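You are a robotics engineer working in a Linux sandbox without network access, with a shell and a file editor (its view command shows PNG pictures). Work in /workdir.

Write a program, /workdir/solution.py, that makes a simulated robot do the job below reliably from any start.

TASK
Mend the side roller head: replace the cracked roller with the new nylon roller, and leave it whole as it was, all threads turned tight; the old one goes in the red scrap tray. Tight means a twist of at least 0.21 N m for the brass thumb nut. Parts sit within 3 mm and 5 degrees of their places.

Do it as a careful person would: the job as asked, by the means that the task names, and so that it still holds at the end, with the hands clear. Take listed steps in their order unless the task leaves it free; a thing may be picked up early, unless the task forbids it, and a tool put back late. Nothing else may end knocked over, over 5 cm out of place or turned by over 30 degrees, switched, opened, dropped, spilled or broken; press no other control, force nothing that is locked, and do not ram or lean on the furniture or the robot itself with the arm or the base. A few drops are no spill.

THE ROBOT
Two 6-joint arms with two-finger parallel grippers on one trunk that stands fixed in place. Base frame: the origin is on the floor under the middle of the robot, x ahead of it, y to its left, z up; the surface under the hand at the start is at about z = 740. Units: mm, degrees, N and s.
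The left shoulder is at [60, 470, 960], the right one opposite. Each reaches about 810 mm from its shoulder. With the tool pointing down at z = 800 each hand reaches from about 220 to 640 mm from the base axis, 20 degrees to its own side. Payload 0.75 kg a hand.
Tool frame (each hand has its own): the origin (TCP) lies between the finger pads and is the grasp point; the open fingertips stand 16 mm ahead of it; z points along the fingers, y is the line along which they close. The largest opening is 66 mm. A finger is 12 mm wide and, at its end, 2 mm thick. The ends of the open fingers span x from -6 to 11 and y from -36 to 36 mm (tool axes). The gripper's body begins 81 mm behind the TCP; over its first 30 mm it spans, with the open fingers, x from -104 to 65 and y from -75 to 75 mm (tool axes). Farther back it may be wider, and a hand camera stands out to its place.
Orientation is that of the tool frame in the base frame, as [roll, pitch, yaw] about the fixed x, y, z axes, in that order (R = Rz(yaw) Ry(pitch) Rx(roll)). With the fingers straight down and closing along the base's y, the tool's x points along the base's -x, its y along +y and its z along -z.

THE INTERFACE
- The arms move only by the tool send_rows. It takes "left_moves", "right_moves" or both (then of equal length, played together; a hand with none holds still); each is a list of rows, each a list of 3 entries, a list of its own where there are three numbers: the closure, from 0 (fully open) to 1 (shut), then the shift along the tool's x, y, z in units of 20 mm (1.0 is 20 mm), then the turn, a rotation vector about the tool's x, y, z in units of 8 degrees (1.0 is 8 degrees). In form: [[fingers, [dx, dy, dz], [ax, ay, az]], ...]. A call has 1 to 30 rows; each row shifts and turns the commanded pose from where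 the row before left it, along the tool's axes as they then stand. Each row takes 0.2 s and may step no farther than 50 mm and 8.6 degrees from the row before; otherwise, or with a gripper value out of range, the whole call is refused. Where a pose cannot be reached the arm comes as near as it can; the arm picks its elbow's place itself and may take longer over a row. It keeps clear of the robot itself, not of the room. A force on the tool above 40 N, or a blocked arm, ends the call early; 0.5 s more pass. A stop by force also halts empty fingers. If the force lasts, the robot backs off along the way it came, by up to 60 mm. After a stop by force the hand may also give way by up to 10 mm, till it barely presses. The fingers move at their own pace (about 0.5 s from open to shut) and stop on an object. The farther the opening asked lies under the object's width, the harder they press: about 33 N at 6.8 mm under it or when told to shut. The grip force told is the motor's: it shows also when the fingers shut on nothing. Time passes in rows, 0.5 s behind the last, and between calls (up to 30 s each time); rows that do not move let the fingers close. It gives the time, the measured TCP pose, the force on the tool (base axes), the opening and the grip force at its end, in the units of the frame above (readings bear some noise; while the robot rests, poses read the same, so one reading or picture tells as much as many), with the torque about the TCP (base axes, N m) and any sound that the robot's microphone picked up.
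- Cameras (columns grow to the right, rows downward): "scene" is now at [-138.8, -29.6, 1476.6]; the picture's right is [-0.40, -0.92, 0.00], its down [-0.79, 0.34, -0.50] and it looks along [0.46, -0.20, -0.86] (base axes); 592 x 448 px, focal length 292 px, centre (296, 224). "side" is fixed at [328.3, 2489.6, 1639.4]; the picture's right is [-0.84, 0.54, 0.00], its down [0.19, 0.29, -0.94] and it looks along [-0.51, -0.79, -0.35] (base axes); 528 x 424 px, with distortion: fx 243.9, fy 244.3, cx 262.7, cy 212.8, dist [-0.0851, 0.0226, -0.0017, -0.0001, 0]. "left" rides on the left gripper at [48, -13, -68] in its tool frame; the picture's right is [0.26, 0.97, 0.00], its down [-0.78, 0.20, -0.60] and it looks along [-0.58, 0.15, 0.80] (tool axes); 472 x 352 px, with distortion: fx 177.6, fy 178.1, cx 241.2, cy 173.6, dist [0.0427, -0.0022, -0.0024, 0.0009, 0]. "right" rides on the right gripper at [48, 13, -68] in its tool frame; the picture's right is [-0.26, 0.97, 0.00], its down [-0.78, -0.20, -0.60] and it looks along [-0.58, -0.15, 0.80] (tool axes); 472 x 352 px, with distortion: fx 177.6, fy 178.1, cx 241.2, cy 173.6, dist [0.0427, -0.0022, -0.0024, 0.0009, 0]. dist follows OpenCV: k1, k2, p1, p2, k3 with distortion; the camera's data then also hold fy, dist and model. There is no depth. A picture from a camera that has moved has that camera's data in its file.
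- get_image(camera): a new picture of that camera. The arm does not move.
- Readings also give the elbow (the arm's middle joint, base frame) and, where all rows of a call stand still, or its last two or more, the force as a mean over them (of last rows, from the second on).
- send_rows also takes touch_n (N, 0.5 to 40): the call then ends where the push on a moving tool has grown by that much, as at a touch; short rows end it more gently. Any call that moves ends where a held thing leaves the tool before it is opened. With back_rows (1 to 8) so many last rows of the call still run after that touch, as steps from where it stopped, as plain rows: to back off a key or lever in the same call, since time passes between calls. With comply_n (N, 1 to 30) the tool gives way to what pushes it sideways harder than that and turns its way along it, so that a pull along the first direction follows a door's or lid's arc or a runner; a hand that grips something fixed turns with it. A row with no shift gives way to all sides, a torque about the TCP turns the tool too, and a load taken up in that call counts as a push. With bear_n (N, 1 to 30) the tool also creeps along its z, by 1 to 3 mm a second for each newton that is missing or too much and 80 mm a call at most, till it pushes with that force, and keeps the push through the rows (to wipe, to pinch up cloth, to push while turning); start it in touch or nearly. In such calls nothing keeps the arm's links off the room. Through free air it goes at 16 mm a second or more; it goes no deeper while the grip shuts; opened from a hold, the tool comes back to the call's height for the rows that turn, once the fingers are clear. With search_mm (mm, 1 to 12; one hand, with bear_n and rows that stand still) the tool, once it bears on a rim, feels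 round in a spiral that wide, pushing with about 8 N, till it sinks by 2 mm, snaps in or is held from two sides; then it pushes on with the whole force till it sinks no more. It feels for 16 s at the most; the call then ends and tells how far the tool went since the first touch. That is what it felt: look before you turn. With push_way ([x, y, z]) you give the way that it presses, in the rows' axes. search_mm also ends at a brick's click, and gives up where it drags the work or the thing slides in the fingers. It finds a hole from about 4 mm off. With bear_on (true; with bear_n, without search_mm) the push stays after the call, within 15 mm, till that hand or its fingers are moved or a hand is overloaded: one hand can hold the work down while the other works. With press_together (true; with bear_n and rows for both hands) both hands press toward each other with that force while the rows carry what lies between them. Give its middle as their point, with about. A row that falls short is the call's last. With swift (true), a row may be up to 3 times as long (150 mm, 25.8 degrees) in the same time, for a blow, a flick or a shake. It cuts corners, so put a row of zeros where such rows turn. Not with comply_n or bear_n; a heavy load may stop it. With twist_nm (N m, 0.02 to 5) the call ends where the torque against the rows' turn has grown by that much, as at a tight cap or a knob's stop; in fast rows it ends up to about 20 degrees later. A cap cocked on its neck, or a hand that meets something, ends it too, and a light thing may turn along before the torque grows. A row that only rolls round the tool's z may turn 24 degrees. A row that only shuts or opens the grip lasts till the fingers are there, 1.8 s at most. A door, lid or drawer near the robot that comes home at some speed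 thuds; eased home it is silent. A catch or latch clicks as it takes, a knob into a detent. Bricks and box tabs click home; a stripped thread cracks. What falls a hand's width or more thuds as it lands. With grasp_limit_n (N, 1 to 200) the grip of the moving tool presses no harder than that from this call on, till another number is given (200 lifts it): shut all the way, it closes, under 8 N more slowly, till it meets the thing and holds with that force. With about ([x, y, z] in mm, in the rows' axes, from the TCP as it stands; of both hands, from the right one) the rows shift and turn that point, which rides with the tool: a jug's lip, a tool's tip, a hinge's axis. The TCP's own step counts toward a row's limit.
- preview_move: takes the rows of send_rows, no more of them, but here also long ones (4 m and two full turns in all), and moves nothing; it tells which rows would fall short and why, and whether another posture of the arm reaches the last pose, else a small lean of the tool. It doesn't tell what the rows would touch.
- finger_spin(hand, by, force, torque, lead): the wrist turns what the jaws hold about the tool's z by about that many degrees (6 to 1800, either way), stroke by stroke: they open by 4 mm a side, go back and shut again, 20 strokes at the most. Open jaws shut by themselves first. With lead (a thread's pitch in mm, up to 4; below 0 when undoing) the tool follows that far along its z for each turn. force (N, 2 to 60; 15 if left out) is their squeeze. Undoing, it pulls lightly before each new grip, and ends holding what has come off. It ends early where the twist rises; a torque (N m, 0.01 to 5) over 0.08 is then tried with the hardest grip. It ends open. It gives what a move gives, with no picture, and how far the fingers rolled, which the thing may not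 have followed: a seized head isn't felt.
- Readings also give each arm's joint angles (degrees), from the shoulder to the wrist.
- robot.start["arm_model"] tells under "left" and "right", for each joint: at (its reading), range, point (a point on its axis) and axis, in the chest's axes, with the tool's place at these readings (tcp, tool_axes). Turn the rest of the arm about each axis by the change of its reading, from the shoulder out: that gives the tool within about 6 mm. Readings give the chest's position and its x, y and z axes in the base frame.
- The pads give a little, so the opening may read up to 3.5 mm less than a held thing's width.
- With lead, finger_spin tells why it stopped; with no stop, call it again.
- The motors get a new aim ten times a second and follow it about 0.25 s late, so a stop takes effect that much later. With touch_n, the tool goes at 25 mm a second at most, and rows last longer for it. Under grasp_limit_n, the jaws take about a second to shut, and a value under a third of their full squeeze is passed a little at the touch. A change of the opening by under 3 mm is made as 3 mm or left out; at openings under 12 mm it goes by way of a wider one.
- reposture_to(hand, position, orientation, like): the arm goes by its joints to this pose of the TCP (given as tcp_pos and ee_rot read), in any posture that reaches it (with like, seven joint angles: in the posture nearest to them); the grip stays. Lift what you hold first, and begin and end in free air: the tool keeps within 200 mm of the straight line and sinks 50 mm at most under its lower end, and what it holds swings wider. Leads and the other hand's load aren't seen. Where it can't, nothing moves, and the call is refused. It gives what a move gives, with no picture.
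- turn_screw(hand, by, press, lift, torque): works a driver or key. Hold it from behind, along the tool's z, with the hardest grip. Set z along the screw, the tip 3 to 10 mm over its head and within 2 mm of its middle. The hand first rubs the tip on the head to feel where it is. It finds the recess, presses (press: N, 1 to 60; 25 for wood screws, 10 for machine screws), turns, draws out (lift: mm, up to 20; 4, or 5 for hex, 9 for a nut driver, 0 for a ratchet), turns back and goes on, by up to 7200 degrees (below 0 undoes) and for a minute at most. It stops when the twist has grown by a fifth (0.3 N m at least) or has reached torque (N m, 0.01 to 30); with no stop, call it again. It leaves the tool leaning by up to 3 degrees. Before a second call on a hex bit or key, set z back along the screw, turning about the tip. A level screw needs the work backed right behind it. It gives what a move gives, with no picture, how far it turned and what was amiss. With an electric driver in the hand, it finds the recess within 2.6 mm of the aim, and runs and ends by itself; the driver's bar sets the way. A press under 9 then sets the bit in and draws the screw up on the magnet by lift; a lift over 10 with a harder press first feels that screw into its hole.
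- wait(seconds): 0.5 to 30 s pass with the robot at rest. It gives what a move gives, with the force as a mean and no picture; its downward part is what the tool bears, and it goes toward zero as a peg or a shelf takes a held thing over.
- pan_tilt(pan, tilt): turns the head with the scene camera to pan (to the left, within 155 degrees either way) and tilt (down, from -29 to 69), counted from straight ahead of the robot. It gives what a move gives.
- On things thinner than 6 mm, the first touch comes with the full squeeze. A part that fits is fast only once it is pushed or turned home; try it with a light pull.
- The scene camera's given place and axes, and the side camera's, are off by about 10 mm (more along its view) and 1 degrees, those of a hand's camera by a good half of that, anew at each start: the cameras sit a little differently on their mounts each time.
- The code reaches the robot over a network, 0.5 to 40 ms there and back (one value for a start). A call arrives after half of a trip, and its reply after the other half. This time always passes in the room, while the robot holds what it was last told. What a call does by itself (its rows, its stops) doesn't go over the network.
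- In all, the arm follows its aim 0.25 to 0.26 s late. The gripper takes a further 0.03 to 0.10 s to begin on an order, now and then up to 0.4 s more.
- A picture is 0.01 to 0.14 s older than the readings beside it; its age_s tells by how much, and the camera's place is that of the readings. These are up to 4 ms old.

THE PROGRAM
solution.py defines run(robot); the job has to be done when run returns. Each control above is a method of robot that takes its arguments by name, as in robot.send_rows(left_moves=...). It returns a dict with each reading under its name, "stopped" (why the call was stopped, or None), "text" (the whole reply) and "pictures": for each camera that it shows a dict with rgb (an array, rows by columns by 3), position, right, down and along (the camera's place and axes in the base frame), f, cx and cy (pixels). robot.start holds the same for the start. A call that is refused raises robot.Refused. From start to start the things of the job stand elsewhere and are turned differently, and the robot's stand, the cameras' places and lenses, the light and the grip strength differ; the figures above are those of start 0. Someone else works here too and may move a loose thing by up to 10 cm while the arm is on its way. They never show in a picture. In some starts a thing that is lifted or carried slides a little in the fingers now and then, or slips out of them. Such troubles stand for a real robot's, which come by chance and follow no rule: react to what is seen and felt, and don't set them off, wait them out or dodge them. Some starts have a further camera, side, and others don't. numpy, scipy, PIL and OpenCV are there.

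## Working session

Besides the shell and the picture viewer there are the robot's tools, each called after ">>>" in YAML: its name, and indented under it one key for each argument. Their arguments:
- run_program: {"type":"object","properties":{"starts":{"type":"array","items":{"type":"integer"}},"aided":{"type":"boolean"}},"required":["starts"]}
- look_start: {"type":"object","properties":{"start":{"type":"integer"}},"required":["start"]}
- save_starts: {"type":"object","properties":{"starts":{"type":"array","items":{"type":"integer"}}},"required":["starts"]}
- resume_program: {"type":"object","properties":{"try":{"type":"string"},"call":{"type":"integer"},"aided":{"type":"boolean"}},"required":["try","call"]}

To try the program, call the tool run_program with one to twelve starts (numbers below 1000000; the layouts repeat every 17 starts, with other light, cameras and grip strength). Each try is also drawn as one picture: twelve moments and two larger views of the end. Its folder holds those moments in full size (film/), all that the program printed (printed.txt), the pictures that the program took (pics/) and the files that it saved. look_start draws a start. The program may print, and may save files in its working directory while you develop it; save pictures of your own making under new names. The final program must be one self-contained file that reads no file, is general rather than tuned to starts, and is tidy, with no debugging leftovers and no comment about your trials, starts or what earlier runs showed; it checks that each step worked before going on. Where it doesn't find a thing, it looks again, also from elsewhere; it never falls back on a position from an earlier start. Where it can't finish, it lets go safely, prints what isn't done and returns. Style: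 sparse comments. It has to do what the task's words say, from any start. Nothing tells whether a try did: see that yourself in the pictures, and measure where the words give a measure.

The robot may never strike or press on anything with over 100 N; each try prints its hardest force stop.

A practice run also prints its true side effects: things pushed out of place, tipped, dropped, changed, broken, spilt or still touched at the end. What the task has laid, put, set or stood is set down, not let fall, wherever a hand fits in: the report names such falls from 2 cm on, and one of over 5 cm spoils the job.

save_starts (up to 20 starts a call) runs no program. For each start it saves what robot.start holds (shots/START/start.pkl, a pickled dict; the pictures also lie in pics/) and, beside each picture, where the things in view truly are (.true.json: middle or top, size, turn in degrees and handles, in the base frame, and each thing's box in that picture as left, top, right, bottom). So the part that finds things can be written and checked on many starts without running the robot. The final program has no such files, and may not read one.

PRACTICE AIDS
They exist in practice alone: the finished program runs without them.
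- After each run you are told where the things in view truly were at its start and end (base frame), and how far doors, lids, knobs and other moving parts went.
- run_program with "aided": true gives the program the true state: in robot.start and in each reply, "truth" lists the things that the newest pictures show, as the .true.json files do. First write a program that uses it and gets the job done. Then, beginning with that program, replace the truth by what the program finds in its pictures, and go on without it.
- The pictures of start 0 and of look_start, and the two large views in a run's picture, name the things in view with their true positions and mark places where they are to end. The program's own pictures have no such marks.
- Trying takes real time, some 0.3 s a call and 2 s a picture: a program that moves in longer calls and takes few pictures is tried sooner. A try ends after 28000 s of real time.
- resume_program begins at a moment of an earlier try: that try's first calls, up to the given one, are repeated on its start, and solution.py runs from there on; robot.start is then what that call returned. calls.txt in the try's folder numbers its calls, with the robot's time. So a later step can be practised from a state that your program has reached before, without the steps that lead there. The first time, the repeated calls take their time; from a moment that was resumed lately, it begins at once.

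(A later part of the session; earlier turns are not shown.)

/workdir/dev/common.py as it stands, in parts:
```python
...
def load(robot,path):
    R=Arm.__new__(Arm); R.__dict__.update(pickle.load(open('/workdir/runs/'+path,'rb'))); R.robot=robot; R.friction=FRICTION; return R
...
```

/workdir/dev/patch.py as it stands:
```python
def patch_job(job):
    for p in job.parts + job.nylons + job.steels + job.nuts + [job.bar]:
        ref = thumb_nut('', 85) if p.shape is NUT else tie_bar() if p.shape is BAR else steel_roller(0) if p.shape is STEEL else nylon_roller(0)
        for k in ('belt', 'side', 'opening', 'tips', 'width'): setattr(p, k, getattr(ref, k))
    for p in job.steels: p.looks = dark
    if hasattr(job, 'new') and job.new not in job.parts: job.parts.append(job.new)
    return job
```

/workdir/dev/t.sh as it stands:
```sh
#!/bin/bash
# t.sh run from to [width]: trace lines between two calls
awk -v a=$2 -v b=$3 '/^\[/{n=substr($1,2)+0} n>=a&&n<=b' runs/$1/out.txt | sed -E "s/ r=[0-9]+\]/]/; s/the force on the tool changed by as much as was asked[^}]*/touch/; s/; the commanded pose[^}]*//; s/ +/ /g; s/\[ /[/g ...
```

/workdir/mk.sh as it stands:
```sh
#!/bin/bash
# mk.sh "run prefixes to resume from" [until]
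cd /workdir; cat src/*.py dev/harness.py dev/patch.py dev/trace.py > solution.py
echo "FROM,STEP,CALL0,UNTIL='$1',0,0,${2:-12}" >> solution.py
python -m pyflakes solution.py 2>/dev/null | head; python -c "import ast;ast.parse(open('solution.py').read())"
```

>>> resume_program:
  try: "035_start3"
  call: 145
  aided: true

```text
start 3: the program ran to its end; ended at 320 s after 24 calls; force stops 0; side effects: none; picture: runs/036_start3/film.png
truly, at the start (base frame, mm): nylon roller middle [450.0, 15.0, 784.0], turned -90.0 degrees; steel roller middle [450.0, 15.0, 818.0], turned -90.0 degrees; nylon roller middle [286.0, 33.0, 760.0], turned 145.0 degrees; steel roller middle [450.0, -70.0, 818.0], turned -90.0 degrees; nylon roller middle [450.0, -155.0, 784.0], turned -90.0 degrees; steel roller middle [450.0, -155.0, 818.0], turned -90.0 degrees; tie bar middle [450.0, -70.0, 839.0], turned -90.0 degrees; brass thumb nut middle [450.0, 15.0, 853.0], turned -90.0 degrees; brass thumb nut middle [450.0, -155.0, 853.0], turned -90.0 degrees; cracked roller middle [450.0, -70.0, 784.0], turned -90.0 degrees; former scrap top [465.0, -345.0, 744.0], turned -90.0 degrees; red scrap tray middle [465.0, -345.0, 755.0], turned -90.0 degrees; hose spigot middle [433.0, 336.0, 765.0], turned -90.0 degrees; black thumb nut middle [510.0, 336.0, 756.0], turned 90.0 degrees; drain plug middle [443.0, 408.0, 765.0], turned -90.0 degrees
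truly, at the end (base frame, mm): nylon roller middle [450.0, 15.0, 784.0], turned -90.0 degrees; steel roller middle [450.0, 15.0, 818.0], turned -90.0 degrees; nylon roller middle [286.0, 33.0, 760.0], turned 145.0 degrees; steel roller middle [299.0, -111.0, 754.0], turned -77.0 degrees; nylon roller middle [450.0, -155.0, 784.0], turned -90.0 degrees; steel roller middle [450.0, -155.0, 818.0], turned -90.0 degrees; tie bar middle [339.0, -371.0, 746.0], turned -90.0 degrees; brass thumb nut middle [342.0, 126.0, 748.0], turned -159.0 degrees; brass thumb nut middle [327.0, -188.0, 748.0], turned -161.0 degrees; cracked roller middle [450.0, -70.0, 784.0], turned -90.0 degrees; former scrap top [465.0, -345.0, 744.0], turned -90.0 degrees; red scrap tray middle [465.0, -345.0, 755.0], turned -90.0 degrees; hose spigot middle [433.0, 336.0, 765.0], turned -90.0 degrees; drain plug middle [443.0, 408.0, 765.0], turned -90.0 degrees; black thumb nut middle [510.0, 336.0, 756.0], turned 90.0 degrees; black thumb nut middle [510.0, 408.0, 756.0], turned 90.0 degrees
```

```bash
cd /workdir && dev/t.sh 036_start3 0 30 260; python - <<'E'
import pickle,numpy as np
for run in ('035_start12','035_start2','035_start19'):
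    L=pickle.load(open(f'/workdir/runs/{run}/log.pkl','rb'))
    idx=[i for i,(name,k,r) in enumerate(L) for s in('left','right') if k.get(s+'_moves') and len(k[s+'_moves'])==2 and abs(np.linalg.norm(k[s+'_moves'][0][2])-.5)<1e-3 and np.linalg.norm(k[s+'_moves'][0][1])==0]
    print(run)
    for i in idx:
        name,k,r=L[i]; s='left' if 'left_moves' in k else 'right'
        print('  ',i,s,r[s+'_moment'],r[s+'_ft_force'],r[s+'_ee_rot'],r[s+'_width'],r[s+'_gripper_force'],r.get('heard',''))
E
```

```text
[0 t=291] resuming 035_start3 5_145 145 4
[0 t=291] ===== take off the steel roller
[0 t=291] FAILED TRY: resumed
[0 t=291] ===== checkpoint 5_145 call 145
[4 t=295] free_hand -> None
[6 t=298] observe R -> view head q0.62 n893 x[-0.4 -0.1 0.4 0.1 -0. 0.]
[6 t=298] pose_on_post R view steel roller -> [0.7 0.7 86.9] tilt15.4 part q0.65 n173 x[1.5 -0.4 4.7 10.1 -6.6 -0.] | part q0.64 n173 x[0.4 0.4 -1.1 -6.4 -1.4 0.] | part q0.60 n170 x[1.5 1.2 4.4 -5.8 -0.5 0.1]
[9 t=302] observe R -> view head q0.75 n825 x[-0.3 -0.1 -0.4 0.1 -0. 0.]
[11 t=303] observe R -> view head q0.72 n709 x[0.1 0.3 0. 0. -0. 0.]
[15 t=307] glide [-4. 1.3 110.2] -> True tcp[-4.6 0.6 109.6] w66.0 F[1.6, 1.4, -0.3] tw-0.01
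[15 t=307] reach_for R steel roller [-4. 1.3 110.2] -> None tcp[-4.6 0.6 109.6] w66.0 F[1.6, 1.4, -0.3] tw-0.01
[16 t=309] clasp R steel roller -> True tcp[-5.2 1.3 109.7] w43.0 load[-2.7 3.9 86.8] tilt[6.7 -6.6] F[-0.2, -0.7, 1.8] tw-0.00
[18 t=310] observe R -> view head q0.78 n479 x[-0.3 0.2 -0.2 -0. 0.2 0.] | part q0.42 n100 x[-0.3 0.2 2.2 0.8 3.7 -0.] | part q0.40 n101 x[0.3 0. 1.6 1.1 1.9 -0.]
[18 t=310] draw_off R steel roller -> None tcp[-1.2 -0.6 138.9] w43.0 load[-0.9 -0.5 115.7] tilt[0.5 -0.8] F[-6.2, -4.1, -2.9] tw-0.03
[20 t=314] observe R -> view head q0.74 n289 x[-0.3 -0.5 0.7 -0. -0. 0.] | part q0.45 n100 x[-0.9 0.2 1.9 0.7 5. -0.] | part q0.40 n102 x[-0.2 0.1 1.6 0.8 3.1 -0.]
[22 t=318] NOTE {'stopped in row 8 (right hand)': "touch} 
[22 t=318] lower R [-155. -40. 0.] 4 -> 2.82 tcp[-153.8 -39.1 26.] w43.0 load[-153.7 -39. 2.8] tilt[0.5 -0.3] F[1.0, 1.0, -0.2] tw0.05
[23 t=319] let_go R [-153.7 -39. 2.8] -> None tcp[-154.8 -40.5 26.2] w66.0 F[-0.2, -0.2, -0.6] tw0.04
[24 t=320] set_down R [-155. -40. 0.] -> True tcp[-157.6 -42.9 65.7] w66.0 F[-0.2, -0.1, -1.6] tw-0.00
[24 t=320] ===== checkpoint 6 call 169
035_start12
   322 right [0.07, 0.16, 0.37] [1.7, 0.4, 0.0] [178.4, -0.2, -125.0] 28.8 33.1 
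   323 right [-0.01, -0.13, 0.36] [-0.4, -1.6, -0.6] [178.4, -0.4, -128.9] 29.0 33.4 
   324 right [-0.02, -0.14, 0.29] [-1.5, -1.9, -0.2] [178.3, -0.7, -133.3] 29.0 33.8 
   325 right [-0.1, -0.13, 0.23] [1.6, 0.3, 1.0] [178.0, -0.5, -138.0] 28.8 32.6 
   326 right [-0.02, -0.08, 0.1] [-0.1, -2.3, -0.9] [178.0, -0.7, -142.8] 28.2 32.7 
   327 right [-0.06, 0.08, 0.24] [0.7, 0.1, 1.2] [178.1, -0.7, -146.1] 28.2 32.9 
   328 right [0.02, -0.08, 0.41] [-1.2, -1.6, 0.3] [178.1, -0.8, -149.0] 28.2 33.3 
   406 left [0.16, 0.0, 0.3] [1.1, -2.7, 2.0] [-178.2, 4.6, 147.6] 28.2 32.7 
   407 left [0.19, 0.05, 0.4] [3.7, -4.1, 6.7] [-178.5, 4.7, 144.1] 28.2 32.4 
035_start2
   394 right [-0.02, -0.07, 0.27] [-1.7, -2.2, -0.6] [179.5, -0.4, -128.4] 28.1 32.9 
   395 right [0.02, -0.07, 0.3] [-1.3, -1.7, -0.6] [179.5, -0.5, -131.9] 28.1 32.9 
   396 right [-0.07, -0.02, 0.35] [-1.1, -2.3, 0.2] [179.5, -0.5, -135.3] 28.1 33.0 
   397 right [0.12, 0.03, 0.44] [-1.6, -1.3, 0.2] [179.6, -0.5, -138.9] 28.1 32.9 
   500 right [-0.03, 0.2, 0.42] [5.5, 4.3, 0.0] [-178.9, 13.9, -113.1] 28.9 33.0 
   501 right [0.03, 0.04, 0.39] [4.8, 2.6, 0.3] [-179.1, 13.7, -117.1] 28.9 32.9 
   502 right [-0.01, 0.18, 0.29] [5.5, 4.6, -0.4] [-179.4, 13.6, -122.1] 28.9 33.0 
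   503 right [0.09, -0.14, 0.19] [0.9, -0.5, -3.6] [-179.4, 13.6, -126.4] 28.9 32.3 
   504 right [0.02, 0.15, 0.17] [7.4, 5.8, 0.1] [-179.6, 13.8, -130.8] 28.5 32.6 
   505 right [0.09, -0.06, 0.12] [1.7, 0.9, -2.1] [-179.8, 13.6, -134.6] 28.1 32.7 
   506 right [0.06, 0.14, 0.35] [4.3, 4.4, 0.7] [-179.5, 13.6, -137.6] 28.1 33.0 
   507 right [0.0, 0.09, 0.44] [0.7, -0.1, -5.8] [-179.4, 13.2, -141.0] 28.5 33.3 
035_start19
   343 right [0.0, -0.21, 0.18] [-3.3, -1.2, -0.9] [179.3, 0.0, -128.4] 28.8 32.9 
   344 right [-0.1, 0.02, 0.15] [2.9, 0.3, 2.6] [179.2, 0.2, -132.7] 28.5 32.7 
   345 right [-0.03, -0.14, 0.19] [-1.6, 0.0, 0.8] [179.1, 0.1, -136.3] 28.2 33.1 
   346 right [0.05, -0.11, 0.44] [-2.0, -0.7, -0.1] [179.1, -0.1, -139.0] 28.2 32.4 
   448 right [-0.09, 0.17, 0.35] [5.2, 2.7, 3.5] [-178.5, 16.0, -114.0] 28.2 33.1 
   449 right [0.0, 0.19, 0.45] [2.8, 1.9, 2.8] [-178.5, 15.7, -117.3] 28.2 33.0 
```

```bash
cd /workdir && ./mk.sh ""
```

```text
(no output)
```

>>> run_program:
  starts: [23,24,25,26,27,28,29,30,31,32,33,36]
  aided: true

```text
start 23: the program ran to its end; ended at 264 s after 92 calls; force stops 3, the hardest at 40 N; side effects: none; picture: runs/037_start23/film.png
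truly, at the start (base frame, mm): nylon roller middle [450.0, 15.0, 784.0], turned -90.0 degrees; steel roller middle [450.0, 15.0, 818.0], turned -90.0 degrees; nylon roller middle [617.0, 103.0, 760.0], turned 130.0 degrees; steel roller middle [450.0, -70.0, 818.0], turned -90.0 degrees; nylon roller middle [450.0, -155.0, 784.0], turned -90.0 degrees; steel roller middle [450.0, -155.0, 818.0], turned -90.0 degrees; tie bar middle [450.0, -70.0, 839.0], turned -90.0 degrees; brass thumb nut middle [450.0, 15.0, 853.0], turned -90.0 degrees; brass thumb nut middle [450.0, -155.0, 853.0], turned -90.0 degrees; cracked roller middle [450.0, -70.0, 784.0], turned -90.0 degrees; former scrap top [465.0, -345.0, 744.0], turned -90.0 degrees; red scrap tray middle [465.0, -345.0, 755.0], turned -90.0 degrees; hose spigot middle [433.0, 336.0, 765.0], turned -90.0 degrees
truly, at the end (base frame, mm): nylon roller middle [450.0, 15.0, 784.0], turned 65.0 degrees; steel roller middle [450.0, 15.0, 818.0], turned 45.0 degrees; nylon roller middle [617.0, 103.0, 760.0], turned 130.0 degrees; steel roller middle [450.0, -70.0, 818.0], turned -90.0 degrees; nylon roller middle [450.0, -155.0, 784.0], turned -90.0 degrees; steel roller middle [450.0, -155.0, 818.0], turned -90.0 degrees; tie bar middle [450.0, -70.0, 839.0], turned -90.0 degrees; brass thumb nut middle [450.0, 15.0, 853.0], turned -90.0 degrees; brass thumb nut middle [450.0, -155.0, 853.0], turned -90.0 degrees; cracked roller middle [450.0, -70.0, 784.0], turned -90.0 degrees; former scrap top [465.0, -345.0, 744.0], turned -90.0 degrees; black thumb nut middle [510.0, 336.0, 756.0], turned 90.0 degrees; black thumb nut middle [510.0, 408.0, 756.0], turned 90.0 degrees; float ball middle [573.0, 408.0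, 769.0], turned 90.0 degrees; vent cap middle [573.0, 336.0, 757.0], turned 90.0 degrees; red scrap tray middle [465.0, -345.0, 755.0], turned -90.0 degrees
      ~~~~~~~~~~~~~^^^^^^
  File "solution.py", line 1660, in g
    try: r=f(self,*a,**k)
           ~^^^^^^^^^^^^^
  File "solution.py", line 1221, in any_grip
    raise Failed(f'the {part.name} lies where no hand can take it')
<run_path>.Failed: the new nylon roller lies where no hand can take it

start 24: the program ran to its end; ended at 1053 s after 495 calls; force stops 0; side effects: none; picture: runs/037_start24/film.png
truly, at the start (base frame, mm): nylon roller middle [500.0, 15.0, 784.0], turned -90.0 degrees; steel roller middle [500.0, 15.0, 818.0], turned -90.0 degrees; nylon roller middle [378.0, 53.0, 760.0], turned 25.0 degrees; steel roller middle [500.0, -70.0, 818.0], turned -90.0 degrees; nylon roller middle [500.0, -155.0, 784.0], turned -90.0 degrees; steel roller middle [500.0, -155.0, 818.0], turned -90.0 degrees; tie bar middle [500.0, -70.0, 839.0], turned -90.0 degrees; brass thumb nut middle [500.0, 15.0, 853.0], turned -90.0 degrees; brass thumb nut middle [500.0, -155.0, 853.0], turned -90.0 degrees; cracked roller middle [500.0, -70.0, 784.0], turned -90.0 degrees; former scrap top [515.0, -345.0, 744.0], turned -90.0 degrees; hose spigot middle [483.0, 336.0, 765.0], turned -90.0 degrees; black thumb nut middle [560.0, 336.0, 756.0], turned 90.0 degrees; drain plug middle [493.0, 408.0, 765.0], turned -90.0 degrees; red scrap tray middle [515.0, -345.0, 755.0], turned -90.0 degrees
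truly, at the end (base frame, mm): nylon roller middle [500.0, 15.0, 784.0], turned -90.0 degrees; steel roller middle [500.0, 15.0, 818.0], turned -90.0 degrees; nylon roller middle [500.0, -70.0, 784.0], turned 8.0 degrees; steel roller middle [500.0, -70.0, 818.0], turned -122.0 degrees; nylon roller middle [500.0, -155.0, 784.0], turned -90.0 degrees; steel roller middle [500.0, -155.0, 818.0], turned -90.0 degrees; tie bar middle [501.0, -69.0, 839.0], turned -90.0 degrees; brass thumb nut middle [500.0, 15.0, 853.0], turned 19.0 degrees; brass thumb nut middle [500.0, -155.0, 853.0], turned -152.0 degrees; cracked roller middle [515.0, -343.0, 764.0], turned -117.0 degrees; former scrap top [515.0, -345.0, 744.0], turned -90.0 degrees; hose spigot middle [483.0, 336.0, 765.0], turned -90.0 degrees; drain plug middle [493.0, 408.0, 765.0], turned -90.0 degrees; red scrap tray middle [515.0, -345.0, 755.0], turned -90.0 degrees; black thumb nut middle [560.0, 336.0, 756.0], turned 90.0 degrees; black thumb nut middle [560.0, 408.0, 756.0], turned 90.0 degrees

start 25: the program ran to its end; ended at 827 s after 439 calls; force stops 0; side effects: none; picture: runs/037_start25/film.png
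truly, at the start (base frame, mm): nylon roller middle [450.0, 65.0, 784.0], turned -90.0 degrees; steel roller middle [450.0, 65.0, 818.0], turned -90.0 degrees; nylon roller middle [304.0, -39.0, 760.0], turned 97.0 degrees; steel roller middle [450.0, -20.0, 818.0], turned -90.0 degrees; nylon roller middle [450.0, -105.0, 784.0], turned -90.0 degrees; steel roller middle [450.0, -105.0, 818.0], turned -90.0 degrees; tie bar middle [450.0, -20.0, 839.0], turned -90.0 degrees; brass thumb nut middle [450.0, 65.0, 853.0], turned -90.0 degrees; brass thumb nut middle [450.0, -105.0, 853.0], turned -90.0 degrees; cracked roller middle [450.0, -20.0, 784.0], turned -90.0 degrees; former scrap top [465.0, -295.0, 744.0], turned -90.0 degrees; red scrap tray middle [465.0, -295.0, 755.0], turned -90.0 degrees; hose spigot middle [433.0, 386.0, 765.0], turned -90.0 degrees; drain plug middle [443.0, 458.0, 765.0], turned -90.0 degrees
truly, at the end (base frame, mm): nylon roller middle [450.0, 65.0, 784.0], turned -90.0 degrees; steel roller middle [450.0, 65.0, 818.0], turned -90.0 degrees; nylon roller middle [450.0, -20.0, 784.0], turned 87.0 degrees; steel roller middle [450.0, -20.0, 818.0], turned -86.0 degrees; nylon roller middle [450.0, -105.0, 784.0], turned -90.0 degrees; steel roller middle [450.0, -105.0, 818.0], turned -90.0 degrees; tie bar middle [451.0, -19.0, 839.0], turned -90.0 degrees; brass thumb nut middle [450.0, 65.0, 853.0], turned -97.0 degrees; brass thumb nut middle [450.0, -105.0, 853.0], turned 162.0 degrees; cracked roller middle [466.0, -294.0, 764.0], turned -114.0 degrees; former scrap top [465.0, -295.0, 744.0], turned -90.0 degrees; red scrap tray middle [465.0, -295.0, 755.0], turned -90.0 degrees

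start 26: the program ran to its end; ended at 802 s after 428 calls; force stops 0; side effects: none; picture: runs/037_start26/film.png
truly, at the start (base frame, mm): nylon roller middle [450.0, 65.0, 784.0], turned -90.0 degrees; steel roller middle [450.0, 65.0, 818.0], turned -90.0 degrees; nylon roller middle [483.0, 229.0, 760.0], turned -70.0 degrees; steel roller middle [450.0, -20.0, 818.0], turned -90.0 degrees; nylon roller middle [450.0, -105.0, 784.0], turned -90.0 degrees; steel roller middle [450.0, -105.0, 818.0], turned -90.0 degrees; tie bar middle [450.0, -20.0, 839.0], turned -90.0 degrees; brass thumb nut middle [450.0, 65.0, 853.0], turned -90.0 degrees; brass thumb nut middle [450.0, -105.0, 853.0], turned -90.0 degrees; cracked roller middle [450.0, -20.0, 784.0], turned -90.0 degrees; former scrap top [465.0, -295.0, 744.0], turned -90.0 degrees; red scrap tray middle [465.0, -295.0, 755.0], turned -90.0 degrees
truly, at the end (base frame, mm): nylon roller middle [450.0, 65.0, 784.0], turned -90.0 degrees; steel roller middle [450.0, 65.0, 818.0], turned -90.0 degrees; nylon roller middle [450.0, -20.0, 784.0], turned -84.0 degrees; steel roller middle [450.0, -20.0, 818.0], turned -87.0 degrees; nylon roller middle [450.0, -105.0, 784.0], turned -90.0 degrees; steel roller middle [450.0, -105.0, 818.0], turned -90.0 degrees; tie bar middle [450.0, -20.0, 839.0], turned -90.0 degrees; brass thumb nut middle [450.0, 65.0, 853.0], turned 101.0 degrees; cracked roller middle [465.0, -296.0, 764.0], turned -115.0 degrees; former scrap top [465.0, -295.0, 744.0], turned -90.0 degrees; hose spigot middle [433.0, 386.0, 765.0], turned -90.0 degrees; drain plug middle [443.0, 458.0, 765.0], turned -90.0 degrees; red scrap tray middle [465.0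, -295.0, 755.0], turned -90.0 degrees; float ball middle [573.0, 458.0, 769.0], turned 90.0 degrees

start 27: the program ran to its end; ended at 807 s after 430 calls; force stops 0; side effects: none; picture: runs/037_start27/film.png
truly, at the start (base frame, mm): nylon roller middle [450.0, 15.0, 784.0], turned -90.0 degrees; steel roller middle [450.0, 15.0, 818.0], turned -90.0 degrees; nylon roller middle [303.0, 232.0, 760.0], turned 49.0 degrees; steel roller middle [450.0, -70.0, 818.0], turned -90.0 degrees; nylon roller middle [450.0, -155.0, 784.0], turned -90.0 degrees; steel roller middle [450.0, -155.0, 818.0], turned -90.0 degrees; tie bar middle [450.0, -70.0, 839.0], turned -90.0 degrees; brass thumb nut middle [450.0, 15.0, 853.0], turned -90.0 degrees; brass thumb nut middle [450.0, -155.0, 853.0], turned -90.0 degrees; cracked roller middle [450.0, -70.0, 784.0], turned -90.0 degrees; former scrap top [465.0, -345.0, 744.0], turned -90.0 degrees; red scrap tray middle [465.0, -345.0, 755.0], turned -90.0 degrees
truly, at the end (base frame, mm): nylon roller middle [450.0, 15.0, 784.0], turned -90.0 degrees; steel roller middle [450.0, 15.0, 818.0], turned -90.0 degrees; nylon roller middle [450.0, -70.0, 784.0], turned 13.0 degrees; steel roller middle [450.0, -70.0, 818.0], turned -62.0 degrees; nylon roller middle [450.0, -155.0, 784.0], turned -90.0 degrees; steel roller middle [450.0, -155.0, 818.0], turned -90.0 degrees; tie bar middle [450.0, -70.0, 839.0], turned -90.0 degrees; brass thumb nut middle [450.0, 15.0, 853.0], turned 81.0 degrees; brass thumb nut middle [450.0, -155.0, 853.0], turned -149.0 degrees; cracked roller middle [468.0, -345.0, 764.0], turned -119.0 degrees; former scrap top [465.0, -345.0, 744.0], turned -90.0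 degrees; hose spigot middle [433.0, 336.0, 765.0], turned -90.0 degrees; drain plug middle [442.0, 408.0, 765.0], turned -90.0 degrees; red scrap tray middle [465.0, -345.0, 755.0], turned -90.0 degrees; black thumb nut middle [510.0, 336.0, 756.0], turned 90.0 degrees; black thumb nut middle [510.0, 408.0, 756.0], turned 90.0 degrees

start 28: the program ran to its end; ended at 706 s after 383 calls; force stops 0; side effects: none; picture: runs/037_start28/film.png
truly, at the start (base frame, mm): nylon roller middle [450.0, 65.0, 784.0], turned -90.0 degrees; steel roller middle [450.0, 65.0, 818.0], turned -90.0 degrees; nylon roller middle [350.0, 74.0, 760.0], turned 55.0 degrees; steel roller middle [450.0, -20.0, 818.0], turned -90.0 degrees; nylon roller middle [450.0, -105.0, 784.0], turned -90.0 degrees; steel roller middle [450.0, -105.0, 818.0], turned -90.0 degrees; tie bar middle [450.0, -20.0, 839.0], turned -90.0 degrees; brass thumb nut middle [450.0, 65.0, 853.0], turned -90.0 degrees; brass thumb nut middle [450.0, -105.0, 853.0], turned -90.0 degrees; cracked roller middle [450.0, -20.0, 784.0], turned -90.0 degrees; former scrap top [465.0, -295.0, 744.0], turned -90.0 degrees; red scrap tray middle [465.0, -295.0, 755.0], turned -90.0 degrees; hose spigot middle [433.0, 386.0, 765.0], turned -90.0 degrees
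truly, at the end (base frame, mm): nylon roller middle [450.0, 65.0, 784.0], turned -90.0 degrees; steel roller middle [450.0, 65.0, 818.0], turned -90.0 degrees; nylon roller middle [450.0, -19.0, 784.0], turned 39.0 degrees; steel roller middle [450.0, -20.0, 818.0], turned -114.0 degrees; nylon roller middle [450.0, -105.0, 784.0], turned -90.0 degrees; steel roller middle [450.0, -105.0, 818.0], turned -90.0 degrees; tie bar middle [449.0, -20.0, 839.0], turned -90.0 degrees; brass thumb nut middle [450.0, 65.0, 853.0], turned 113.0 degrees; brass thumb nut middle [450.0, -105.0, 853.0], turned 143.0 degrees; cracked roller middle [464.0, -293.0, 764.0], turned -115.0 degrees; former scrap top [465.0, -295.0, 744.0], turned -90.0 degrees; hose spigot middle [433.0, 386.0, 765.0], turned -90.0 degrees; red scrap tray middle [465.0, -295.0, 755.0], turned -90.0 degrees

start 29: the program ran to its end; ended at 729 s after 410 calls; force stops 0; side effects: none; picture: runs/037_start29/film.png
truly, at the start (base frame, mm): nylon roller middle [450.0, 15.0, 784.0], turned -90.0 degrees; steel roller middle [450.0, 15.0, 818.0], turned -90.0 degrees; nylon roller middle [338.0, 94.0, 760.0], turned -35.0 degrees; steel roller middle [450.0, -70.0, 818.0], turned -90.0 degrees; nylon roller middle [450.0, -155.0, 784.0], turned -90.0 degrees; steel roller middle [450.0, -155.0, 818.0], turned -90.0 degrees; tie bar middle [450.0, -70.0, 839.0], turned -90.0 degrees; brass thumb nut middle [450.0, 15.0, 853.0], turned -90.0 degrees; brass thumb nut middle [450.0, -155.0, 853.0], turned -90.0 degrees; cracked roller middle [450.0, -70.0, 784.0], turned -90.0 degrees; former scrap top [465.0, -345.0, 744.0], turned -90.0 degrees; red scrap tray middle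 [465.0, -345.0, 755.0], turned -90.0 degrees; hose spigot middle [433.0, 336.0, 765.0], turned -90.0 degrees; roller leaflet middle [710.0, -37.0, 873.0], turned -71.0 degrees; black thumb nut middle [510.0, 336.0, 756.0], turned 90.0 degrees
truly, at the end (base frame, mm): nylon roller middle [450.0, 15.0, 784.0], turned -90.0 degrees; steel roller middle [450.0, 15.0, 818.0], turned -90.0 degrees; nylon roller middle [450.0, -70.0, 784.0], turned -54.0 degrees; steel roller middle [450.0, -70.0, 818.0], turned -61.0 degrees; nylon roller middle [450.0, -155.0, 784.0], turned -90.0 degrees; steel roller middle [450.0, -155.0, 818.0], turned -90.0 degrees; tie bar middle [451.0, -69.0, 839.0], turned -90.0 degrees; brass thumb nut middle [450.0, 15.0, 853.0], turned 114.0 degrees; brass thumb nut middle [450.0, -155.0, 853.0], turned 165.0 degrees; cracked roller middle [466.0, -346.0, 764.0], turned -118.0 degrees; former scrap top [465.0, -345.0, 744.0], turned -90.0 degrees; hose spigot middle [433.0, 336.0, 765.0], turned -90.0 degrees; drain plug middle [443.0, 408.0, 765.0], turned -90.0 degrees; red scrap tray middle [465.0, -345.0, 755.0], turned -90.0 degrees; black thumb nut middle [510.0, 336.0, 756.0], turned 90.0 degrees; black thumb nut middle [510.0, 408.0, 756.0], turned 90.0 degrees

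start 30: the program ran to its end; ended at 719 s after 392 calls; force stops 0; side effects: none; picture: runs/037_start30/film.png
truly, at the start (base frame, mm): nylon roller middle [450.0, 15.0, 784.0], turned -90.0 degrees; steel roller middle [450.0, 15.0, 818.0], turned -90.0 degrees; nylon roller middle [400.0, 114.0, 760.0], turned 136.0 degrees; nylon roller middle [450.0, -155.0, 784.0], turned -90.0 degrees; steel roller middle [450.0, -155.0, 818.0], turned -90.0 degrees; tie bar middle [450.0, -70.0, 839.0], turned -90.0 degrees; brass thumb nut middle [450.0, 15.0, 853.0], turned -90.0 degrees; brass thumb nut middle [450.0, -155.0, 853.0], turned -90.0 degrees; cracked roller middle [450.0, -70.0, 784.0], turned -90.0 degrees; former scrap top [465.0, -345.0, 744.0], turned -90.0 degrees; red scrap tray middle [465.0, -345.0, 755.0], turned -90.0 degrees; hose spigot middle [433.0, 336.0, 765.0], turned -90.0 degrees
truly, at the end (base frame, mm): nylon roller middle [450.0, 15.0, 784.0], turned -90.0 degrees; steel roller middle [450.0, 15.0, 818.0], turned -90.0 degrees; nylon roller middle [450.0, -70.0, 784.0], turned 105.0 degrees; steel roller middle [450.0, -70.0, 818.0], turned -63.0 degrees; nylon roller middle [450.0, -155.0, 784.0], turned -90.0 degrees; steel roller middle [450.0, -155.0, 818.0], turned -90.0 degrees; tie bar middle [451.0, -69.0, 839.0], turned -90.0 degrees; brass thumb nut middle [450.0, 15.0, 853.0], turned 127.0 degrees; brass thumb nut middle [450.0, -155.0, 853.0], turned 138.0 degrees; cracked roller middle [470.0, -345.0, 764.0], turned -119.0 degrees; former scrap top [465.0, -345.0, 744.0], turned -90.0 degrees; red scrap tray middle [465.0, -345.0, 755.0], turned -90.0 degrees; float ball middle [573.0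, 408.0, 769.0], turned 90.0 degrees; vent cap middle [573.0, 336.0, 757.0], turned 90.0 degrees

start 31: the program ran to its end; ended at 984 s after 471 calls; force stops 0; side effects: none; picture: runs/037_start31/film.png
truly, at the start (base frame, mm): nylon roller middle [450.0, 15.0, 784.0], turned -90.0 degrees; steel roller middle [450.0, 15.0, 818.0], turned -90.0 degrees; nylon roller middle [333.0, 153.0, 760.0], turned -20.0 degrees; steel roller middle [450.0, -70.0, 818.0], turned -90.0 degrees; nylon roller middle [450.0, -155.0, 784.0], turned -90.0 degrees; steel roller middle [450.0, -155.0, 818.0], turned -90.0 degrees; tie bar middle [450.0, -70.0, 839.0], turned -90.0 degrees; brass thumb nut middle [450.0, 15.0, 853.0], turned -90.0 degrees; brass thumb nut middle [450.0, -155.0, 853.0], turned -90.0 degrees; cracked roller middle [450.0, -70.0, 784.0], turned -90.0 degrees; former scrap top [465.0, -345.0, 744.0], turned -90.0 degrees; red scrap tray middle [465.0, -345.0, 755.0], turned -90.0 degrees; hose spigot middle [433.0, 336.0, 765.0], turned -90.0 degrees; roller leaflet middle [724.0, -206.0, 873.0], turned -105.0 degrees; black thumb nut middle [510.0, 336.0, 756.0], turned 90.0 degrees; drain plug middle [443.0, 408.0, 765.0], turned -90.0 degrees
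truly, at the end (base frame, mm): nylon roller middle [450.0, 15.0, 784.0], turned -90.0 degrees; steel roller middle [450.0, 15.0, 818.0], turned -90.0 degrees; nylon roller middle [450.0, -70.0, 784.0], turned -71.0 degrees; steel roller middle [450.0, -70.0, 818.0], turned -62.0 degrees; nylon roller middle [450.0, -155.0, 784.0], turned -90.0 degrees; steel roller middle [450.0, -155.0, 818.0], turned -90.0 degrees; tie bar middle [451.0, -69.0, 839.0], turned -90.0 degrees; brass thumb nut middle [450.0, 15.0, 853.0], turned 50.0 degrees; brass thumb nut middle [450.0, -155.0, 853.0], turned 137.0 degrees; cracked roller middle [466.0, -345.0, 764.0], turned -119.0 degrees; former scrap top [465.0, -345.0, 744.0], turned -90.0 degrees; hose spigot middle [433.0, 336.0, 765.0], turned -90.0 degrees; drain plug middle [443.0, 408.0, 765.0], turned -90.0 degrees; red scrap tray middle [465.0, -345.0, 755.0], turned -90.0 degrees; float ball middle [573.0, 408.0, 769.0], turned 90.0 degrees; vent cap middle [573.0, 336.0, 757.0], turned 90.0 degrees

start 32: the program ran to its end; ended at 795 s after 431 calls; force stops 0; side effects: none; picture: runs/037_start32/film.png
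truly, at the start (base frame, mm): nylon roller middle [450.0, 15.0, 784.0], turned -90.0 degrees; steel roller middle [450.0, 15.0, 818.0], turned -90.0 degrees; nylon roller middle [466.0, 149.0, 760.0], turned 89.0 degrees; steel roller middle [450.0, -70.0, 818.0], turned -90.0 degrees; nylon roller middle [450.0, -155.0, 784.0], turned -90.0 degrees; steel roller middle [450.0, -155.0, 818.0], turned -90.0 degrees; tie bar middle [450.0, -70.0, 839.0], turned -90.0 degrees; brass thumb nut middle [450.0, 15.0, 853.0], turned -90.0 degrees; brass thumb nut middle [450.0, -155.0, 853.0], turned -90.0 degrees; cracked roller middle [450.0, -70.0, 784.0], turned -90.0 degrees; former scrap top [465.0, -345.0, 744.0], turned -90.0 degrees; red scrap tray middle [465.0, -345.0, 755.0], turned -90.0 degrees; hose spigot middle [433.0, 336.0, 765.0], turned -90.0 degrees; drain plug middle [443.0, 408.0, 765.0], turned -90.0 degrees
truly, at the end (base frame, mm): nylon roller middle [450.0, 15.0, 784.0], turned -90.0 degrees; steel roller middle [450.0, 15.0, 818.0], turned -90.0 degrees; nylon roller middle [450.0, -70.0, 784.0], turned 47.0 degrees; steel roller middle [450.0, -70.0, 818.0], turned -64.0 degrees; nylon roller middle [450.0, -155.0, 784.0], turned -90.0 degrees; steel roller middle [450.0, -155.0, 818.0], turned -90.0 degrees; tie bar middle [451.0, -69.0, 839.0], turned -90.0 degrees; brass thumb nut middle [450.0, 15.0, 853.0], turned 139.0 degrees; brass thumb nut middle [450.0, -155.0, 853.0], turned -89.0 degrees; cracked roller middle [467.0, -346.0, 764.0], turned -119.0 degrees; former scrap top [465.0, -345.0, 744.0], turned -90.0 degrees; red scrap tray middle [465.0, -345.0, 755.0], turned -90.0 degrees

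start 33: the program ran to its end; ended at 1059 s after 508 calls; force stops 0; side effects: none; picture: runs/037_start33/film.png
truly, at the start (base frame, mm): nylon roller middle [500.0, 15.0, 784.0], turned -90.0 degrees; steel roller middle [500.0, 15.0, 818.0], turned -90.0 degrees; nylon roller middle [541.0, 160.0, 760.0], turned 70.0 degrees; nylon roller middle [500.0, -155.0, 784.0], turned -90.0 degrees; steel roller middle [500.0, -155.0, 818.0], turned -90.0 degrees; tie bar middle [500.0, -70.0, 839.0], turned -90.0 degrees; brass thumb nut middle [500.0, 15.0, 853.0], turned -90.0 degrees; brass thumb nut middle [500.0, -155.0, 853.0], turned -90.0 degrees; cracked roller middle [500.0, -70.0, 784.0], turned -90.0 degrees; former scrap top [515.0, -345.0, 744.0], turned -90.0 degrees; red scrap tray middle [515.0, -345.0, 755.0], turned -90.0 degrees; hose spigot middle [483.0, 336.0, 765.0], turned -90.0 degrees; black thumb nut middle [560.0, 336.0, 756.0], turned 90.0 degrees
truly, at the end (base frame, mm): nylon roller middle [500.0, 15.0, 784.0], turned -90.0 degrees; steel roller middle [500.0, 15.0, 818.0], turned -90.0 degrees; nylon roller middle [500.0, -70.0, 784.0], turned 2.0 degrees; steel roller middle [500.0, -70.0, 818.0], turned -91.0 degrees; nylon roller middle [500.0, -155.0, 784.0], turned -90.0 degrees; steel roller middle [500.0, -155.0, 818.0], turned -90.0 degrees; tie bar middle [499.0, -71.0, 839.0], turned -90.0 degrees; brass thumb nut middle [500.0, 15.0, 853.0], turned -1.0 degrees; brass thumb nut middle [500.0, -155.0, 853.0], turned -148.0 degrees; cracked roller middle [519.0, -344.0, 764.0], turned -117.0 degrees; former scrap top [515.0, -345.0, 744.0], turned -90.0 degrees; hose spigot middle [483.0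, 336.0, 765.0], turned -90.0 degrees; red scrap tray middle [515.0, -345.0, 755.0], turned -90.0 degrees; float ball middle [623.0, 408.0, 769.0], turned 90.0 degrees; vent cap middle [623.0, 336.0, 757.0], turned 90.0 degrees

start 36: the program ran to its end; ended at 974 s after 484 calls; force stops 0; side effects: none; picture: runs/037_start36/film.png
truly, at the start (base frame, mm): nylon roller middle [500.0, -35.0, 784.0], turned -90.0 degrees; steel roller middle [500.0, -35.0, 818.0], turned -90.0 degrees; nylon roller middle [403.0, 45.0, 760.0], turned -115.0 degrees; steel roller middle [500.0, -120.0, 818.0], turned -90.0 degrees; nylon roller middle [500.0, -205.0, 784.0], turned -90.0 degrees; steel roller middle [500.0, -205.0, 818.0], turned -90.0 degrees; tie bar middle [500.0, -120.0, 839.0], turned -90.0 degrees; brass thumb nut middle [500.0, -35.0, 853.0], turned -90.0 degrees; brass thumb nut middle [500.0, -205.0, 853.0], turned -90.0 degrees; cracked roller middle [500.0, -120.0, 784.0], turned -90.0 degrees; former scrap top [515.0, -395.0, 744.0], turned -90.0 degrees; red scrap tray middle [515.0, -395.0, 755.0], turned -90.0 degrees; hose spigot middle [483.0, 286.0, 765.0], turned -90.0 degrees; black thumb nut middle [560.0, 286.0, 756.0], turned 90.0 degrees; drain plug middle [493.0, 358.0, 765.0], turned -90.0 degrees; roller leaflet middle [722.0, -66.0, 873.0], turned -94.0 degrees
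truly, at the end (base frame, mm): nylon roller middle [500.0, -35.0, 784.0], turned -90.0 degrees; steel roller middle [500.0, -35.0, 818.0], turned -90.0 degrees; nylon roller middle [500.0, -120.0, 784.0], turned -101.0 degrees; steel roller middle [500.0, -120.0, 818.0], turned -46.0 degrees; nylon roller middle [500.0, -205.0, 784.0], turned -90.0 degrees; steel roller middle [500.0, -205.0, 818.0], turned -90.0 degrees; tie bar middle [501.0, -120.0, 839.0], turned -90.0 degrees; brass thumb nut middle [500.0, -35.0, 853.0], turned 10.0 degrees; brass thumb nut middle [500.0, -205.0, 853.0], turned 70.0 degrees; cracked roller middle [515.0, -395.0, 764.0], turned -124.0 degrees; former scrap top [515.0, -395.0, 744.0], turned -90.0 degrees; drain plug middle [493.0, 358.0, 765.0], turned -90.0 degrees; hose spigot middle [483.0, 286.0, 765.0], turned -90.0 degrees; red scrap tray middle [515.0, -395.0, 755.0], turned -90.0 degrees
```

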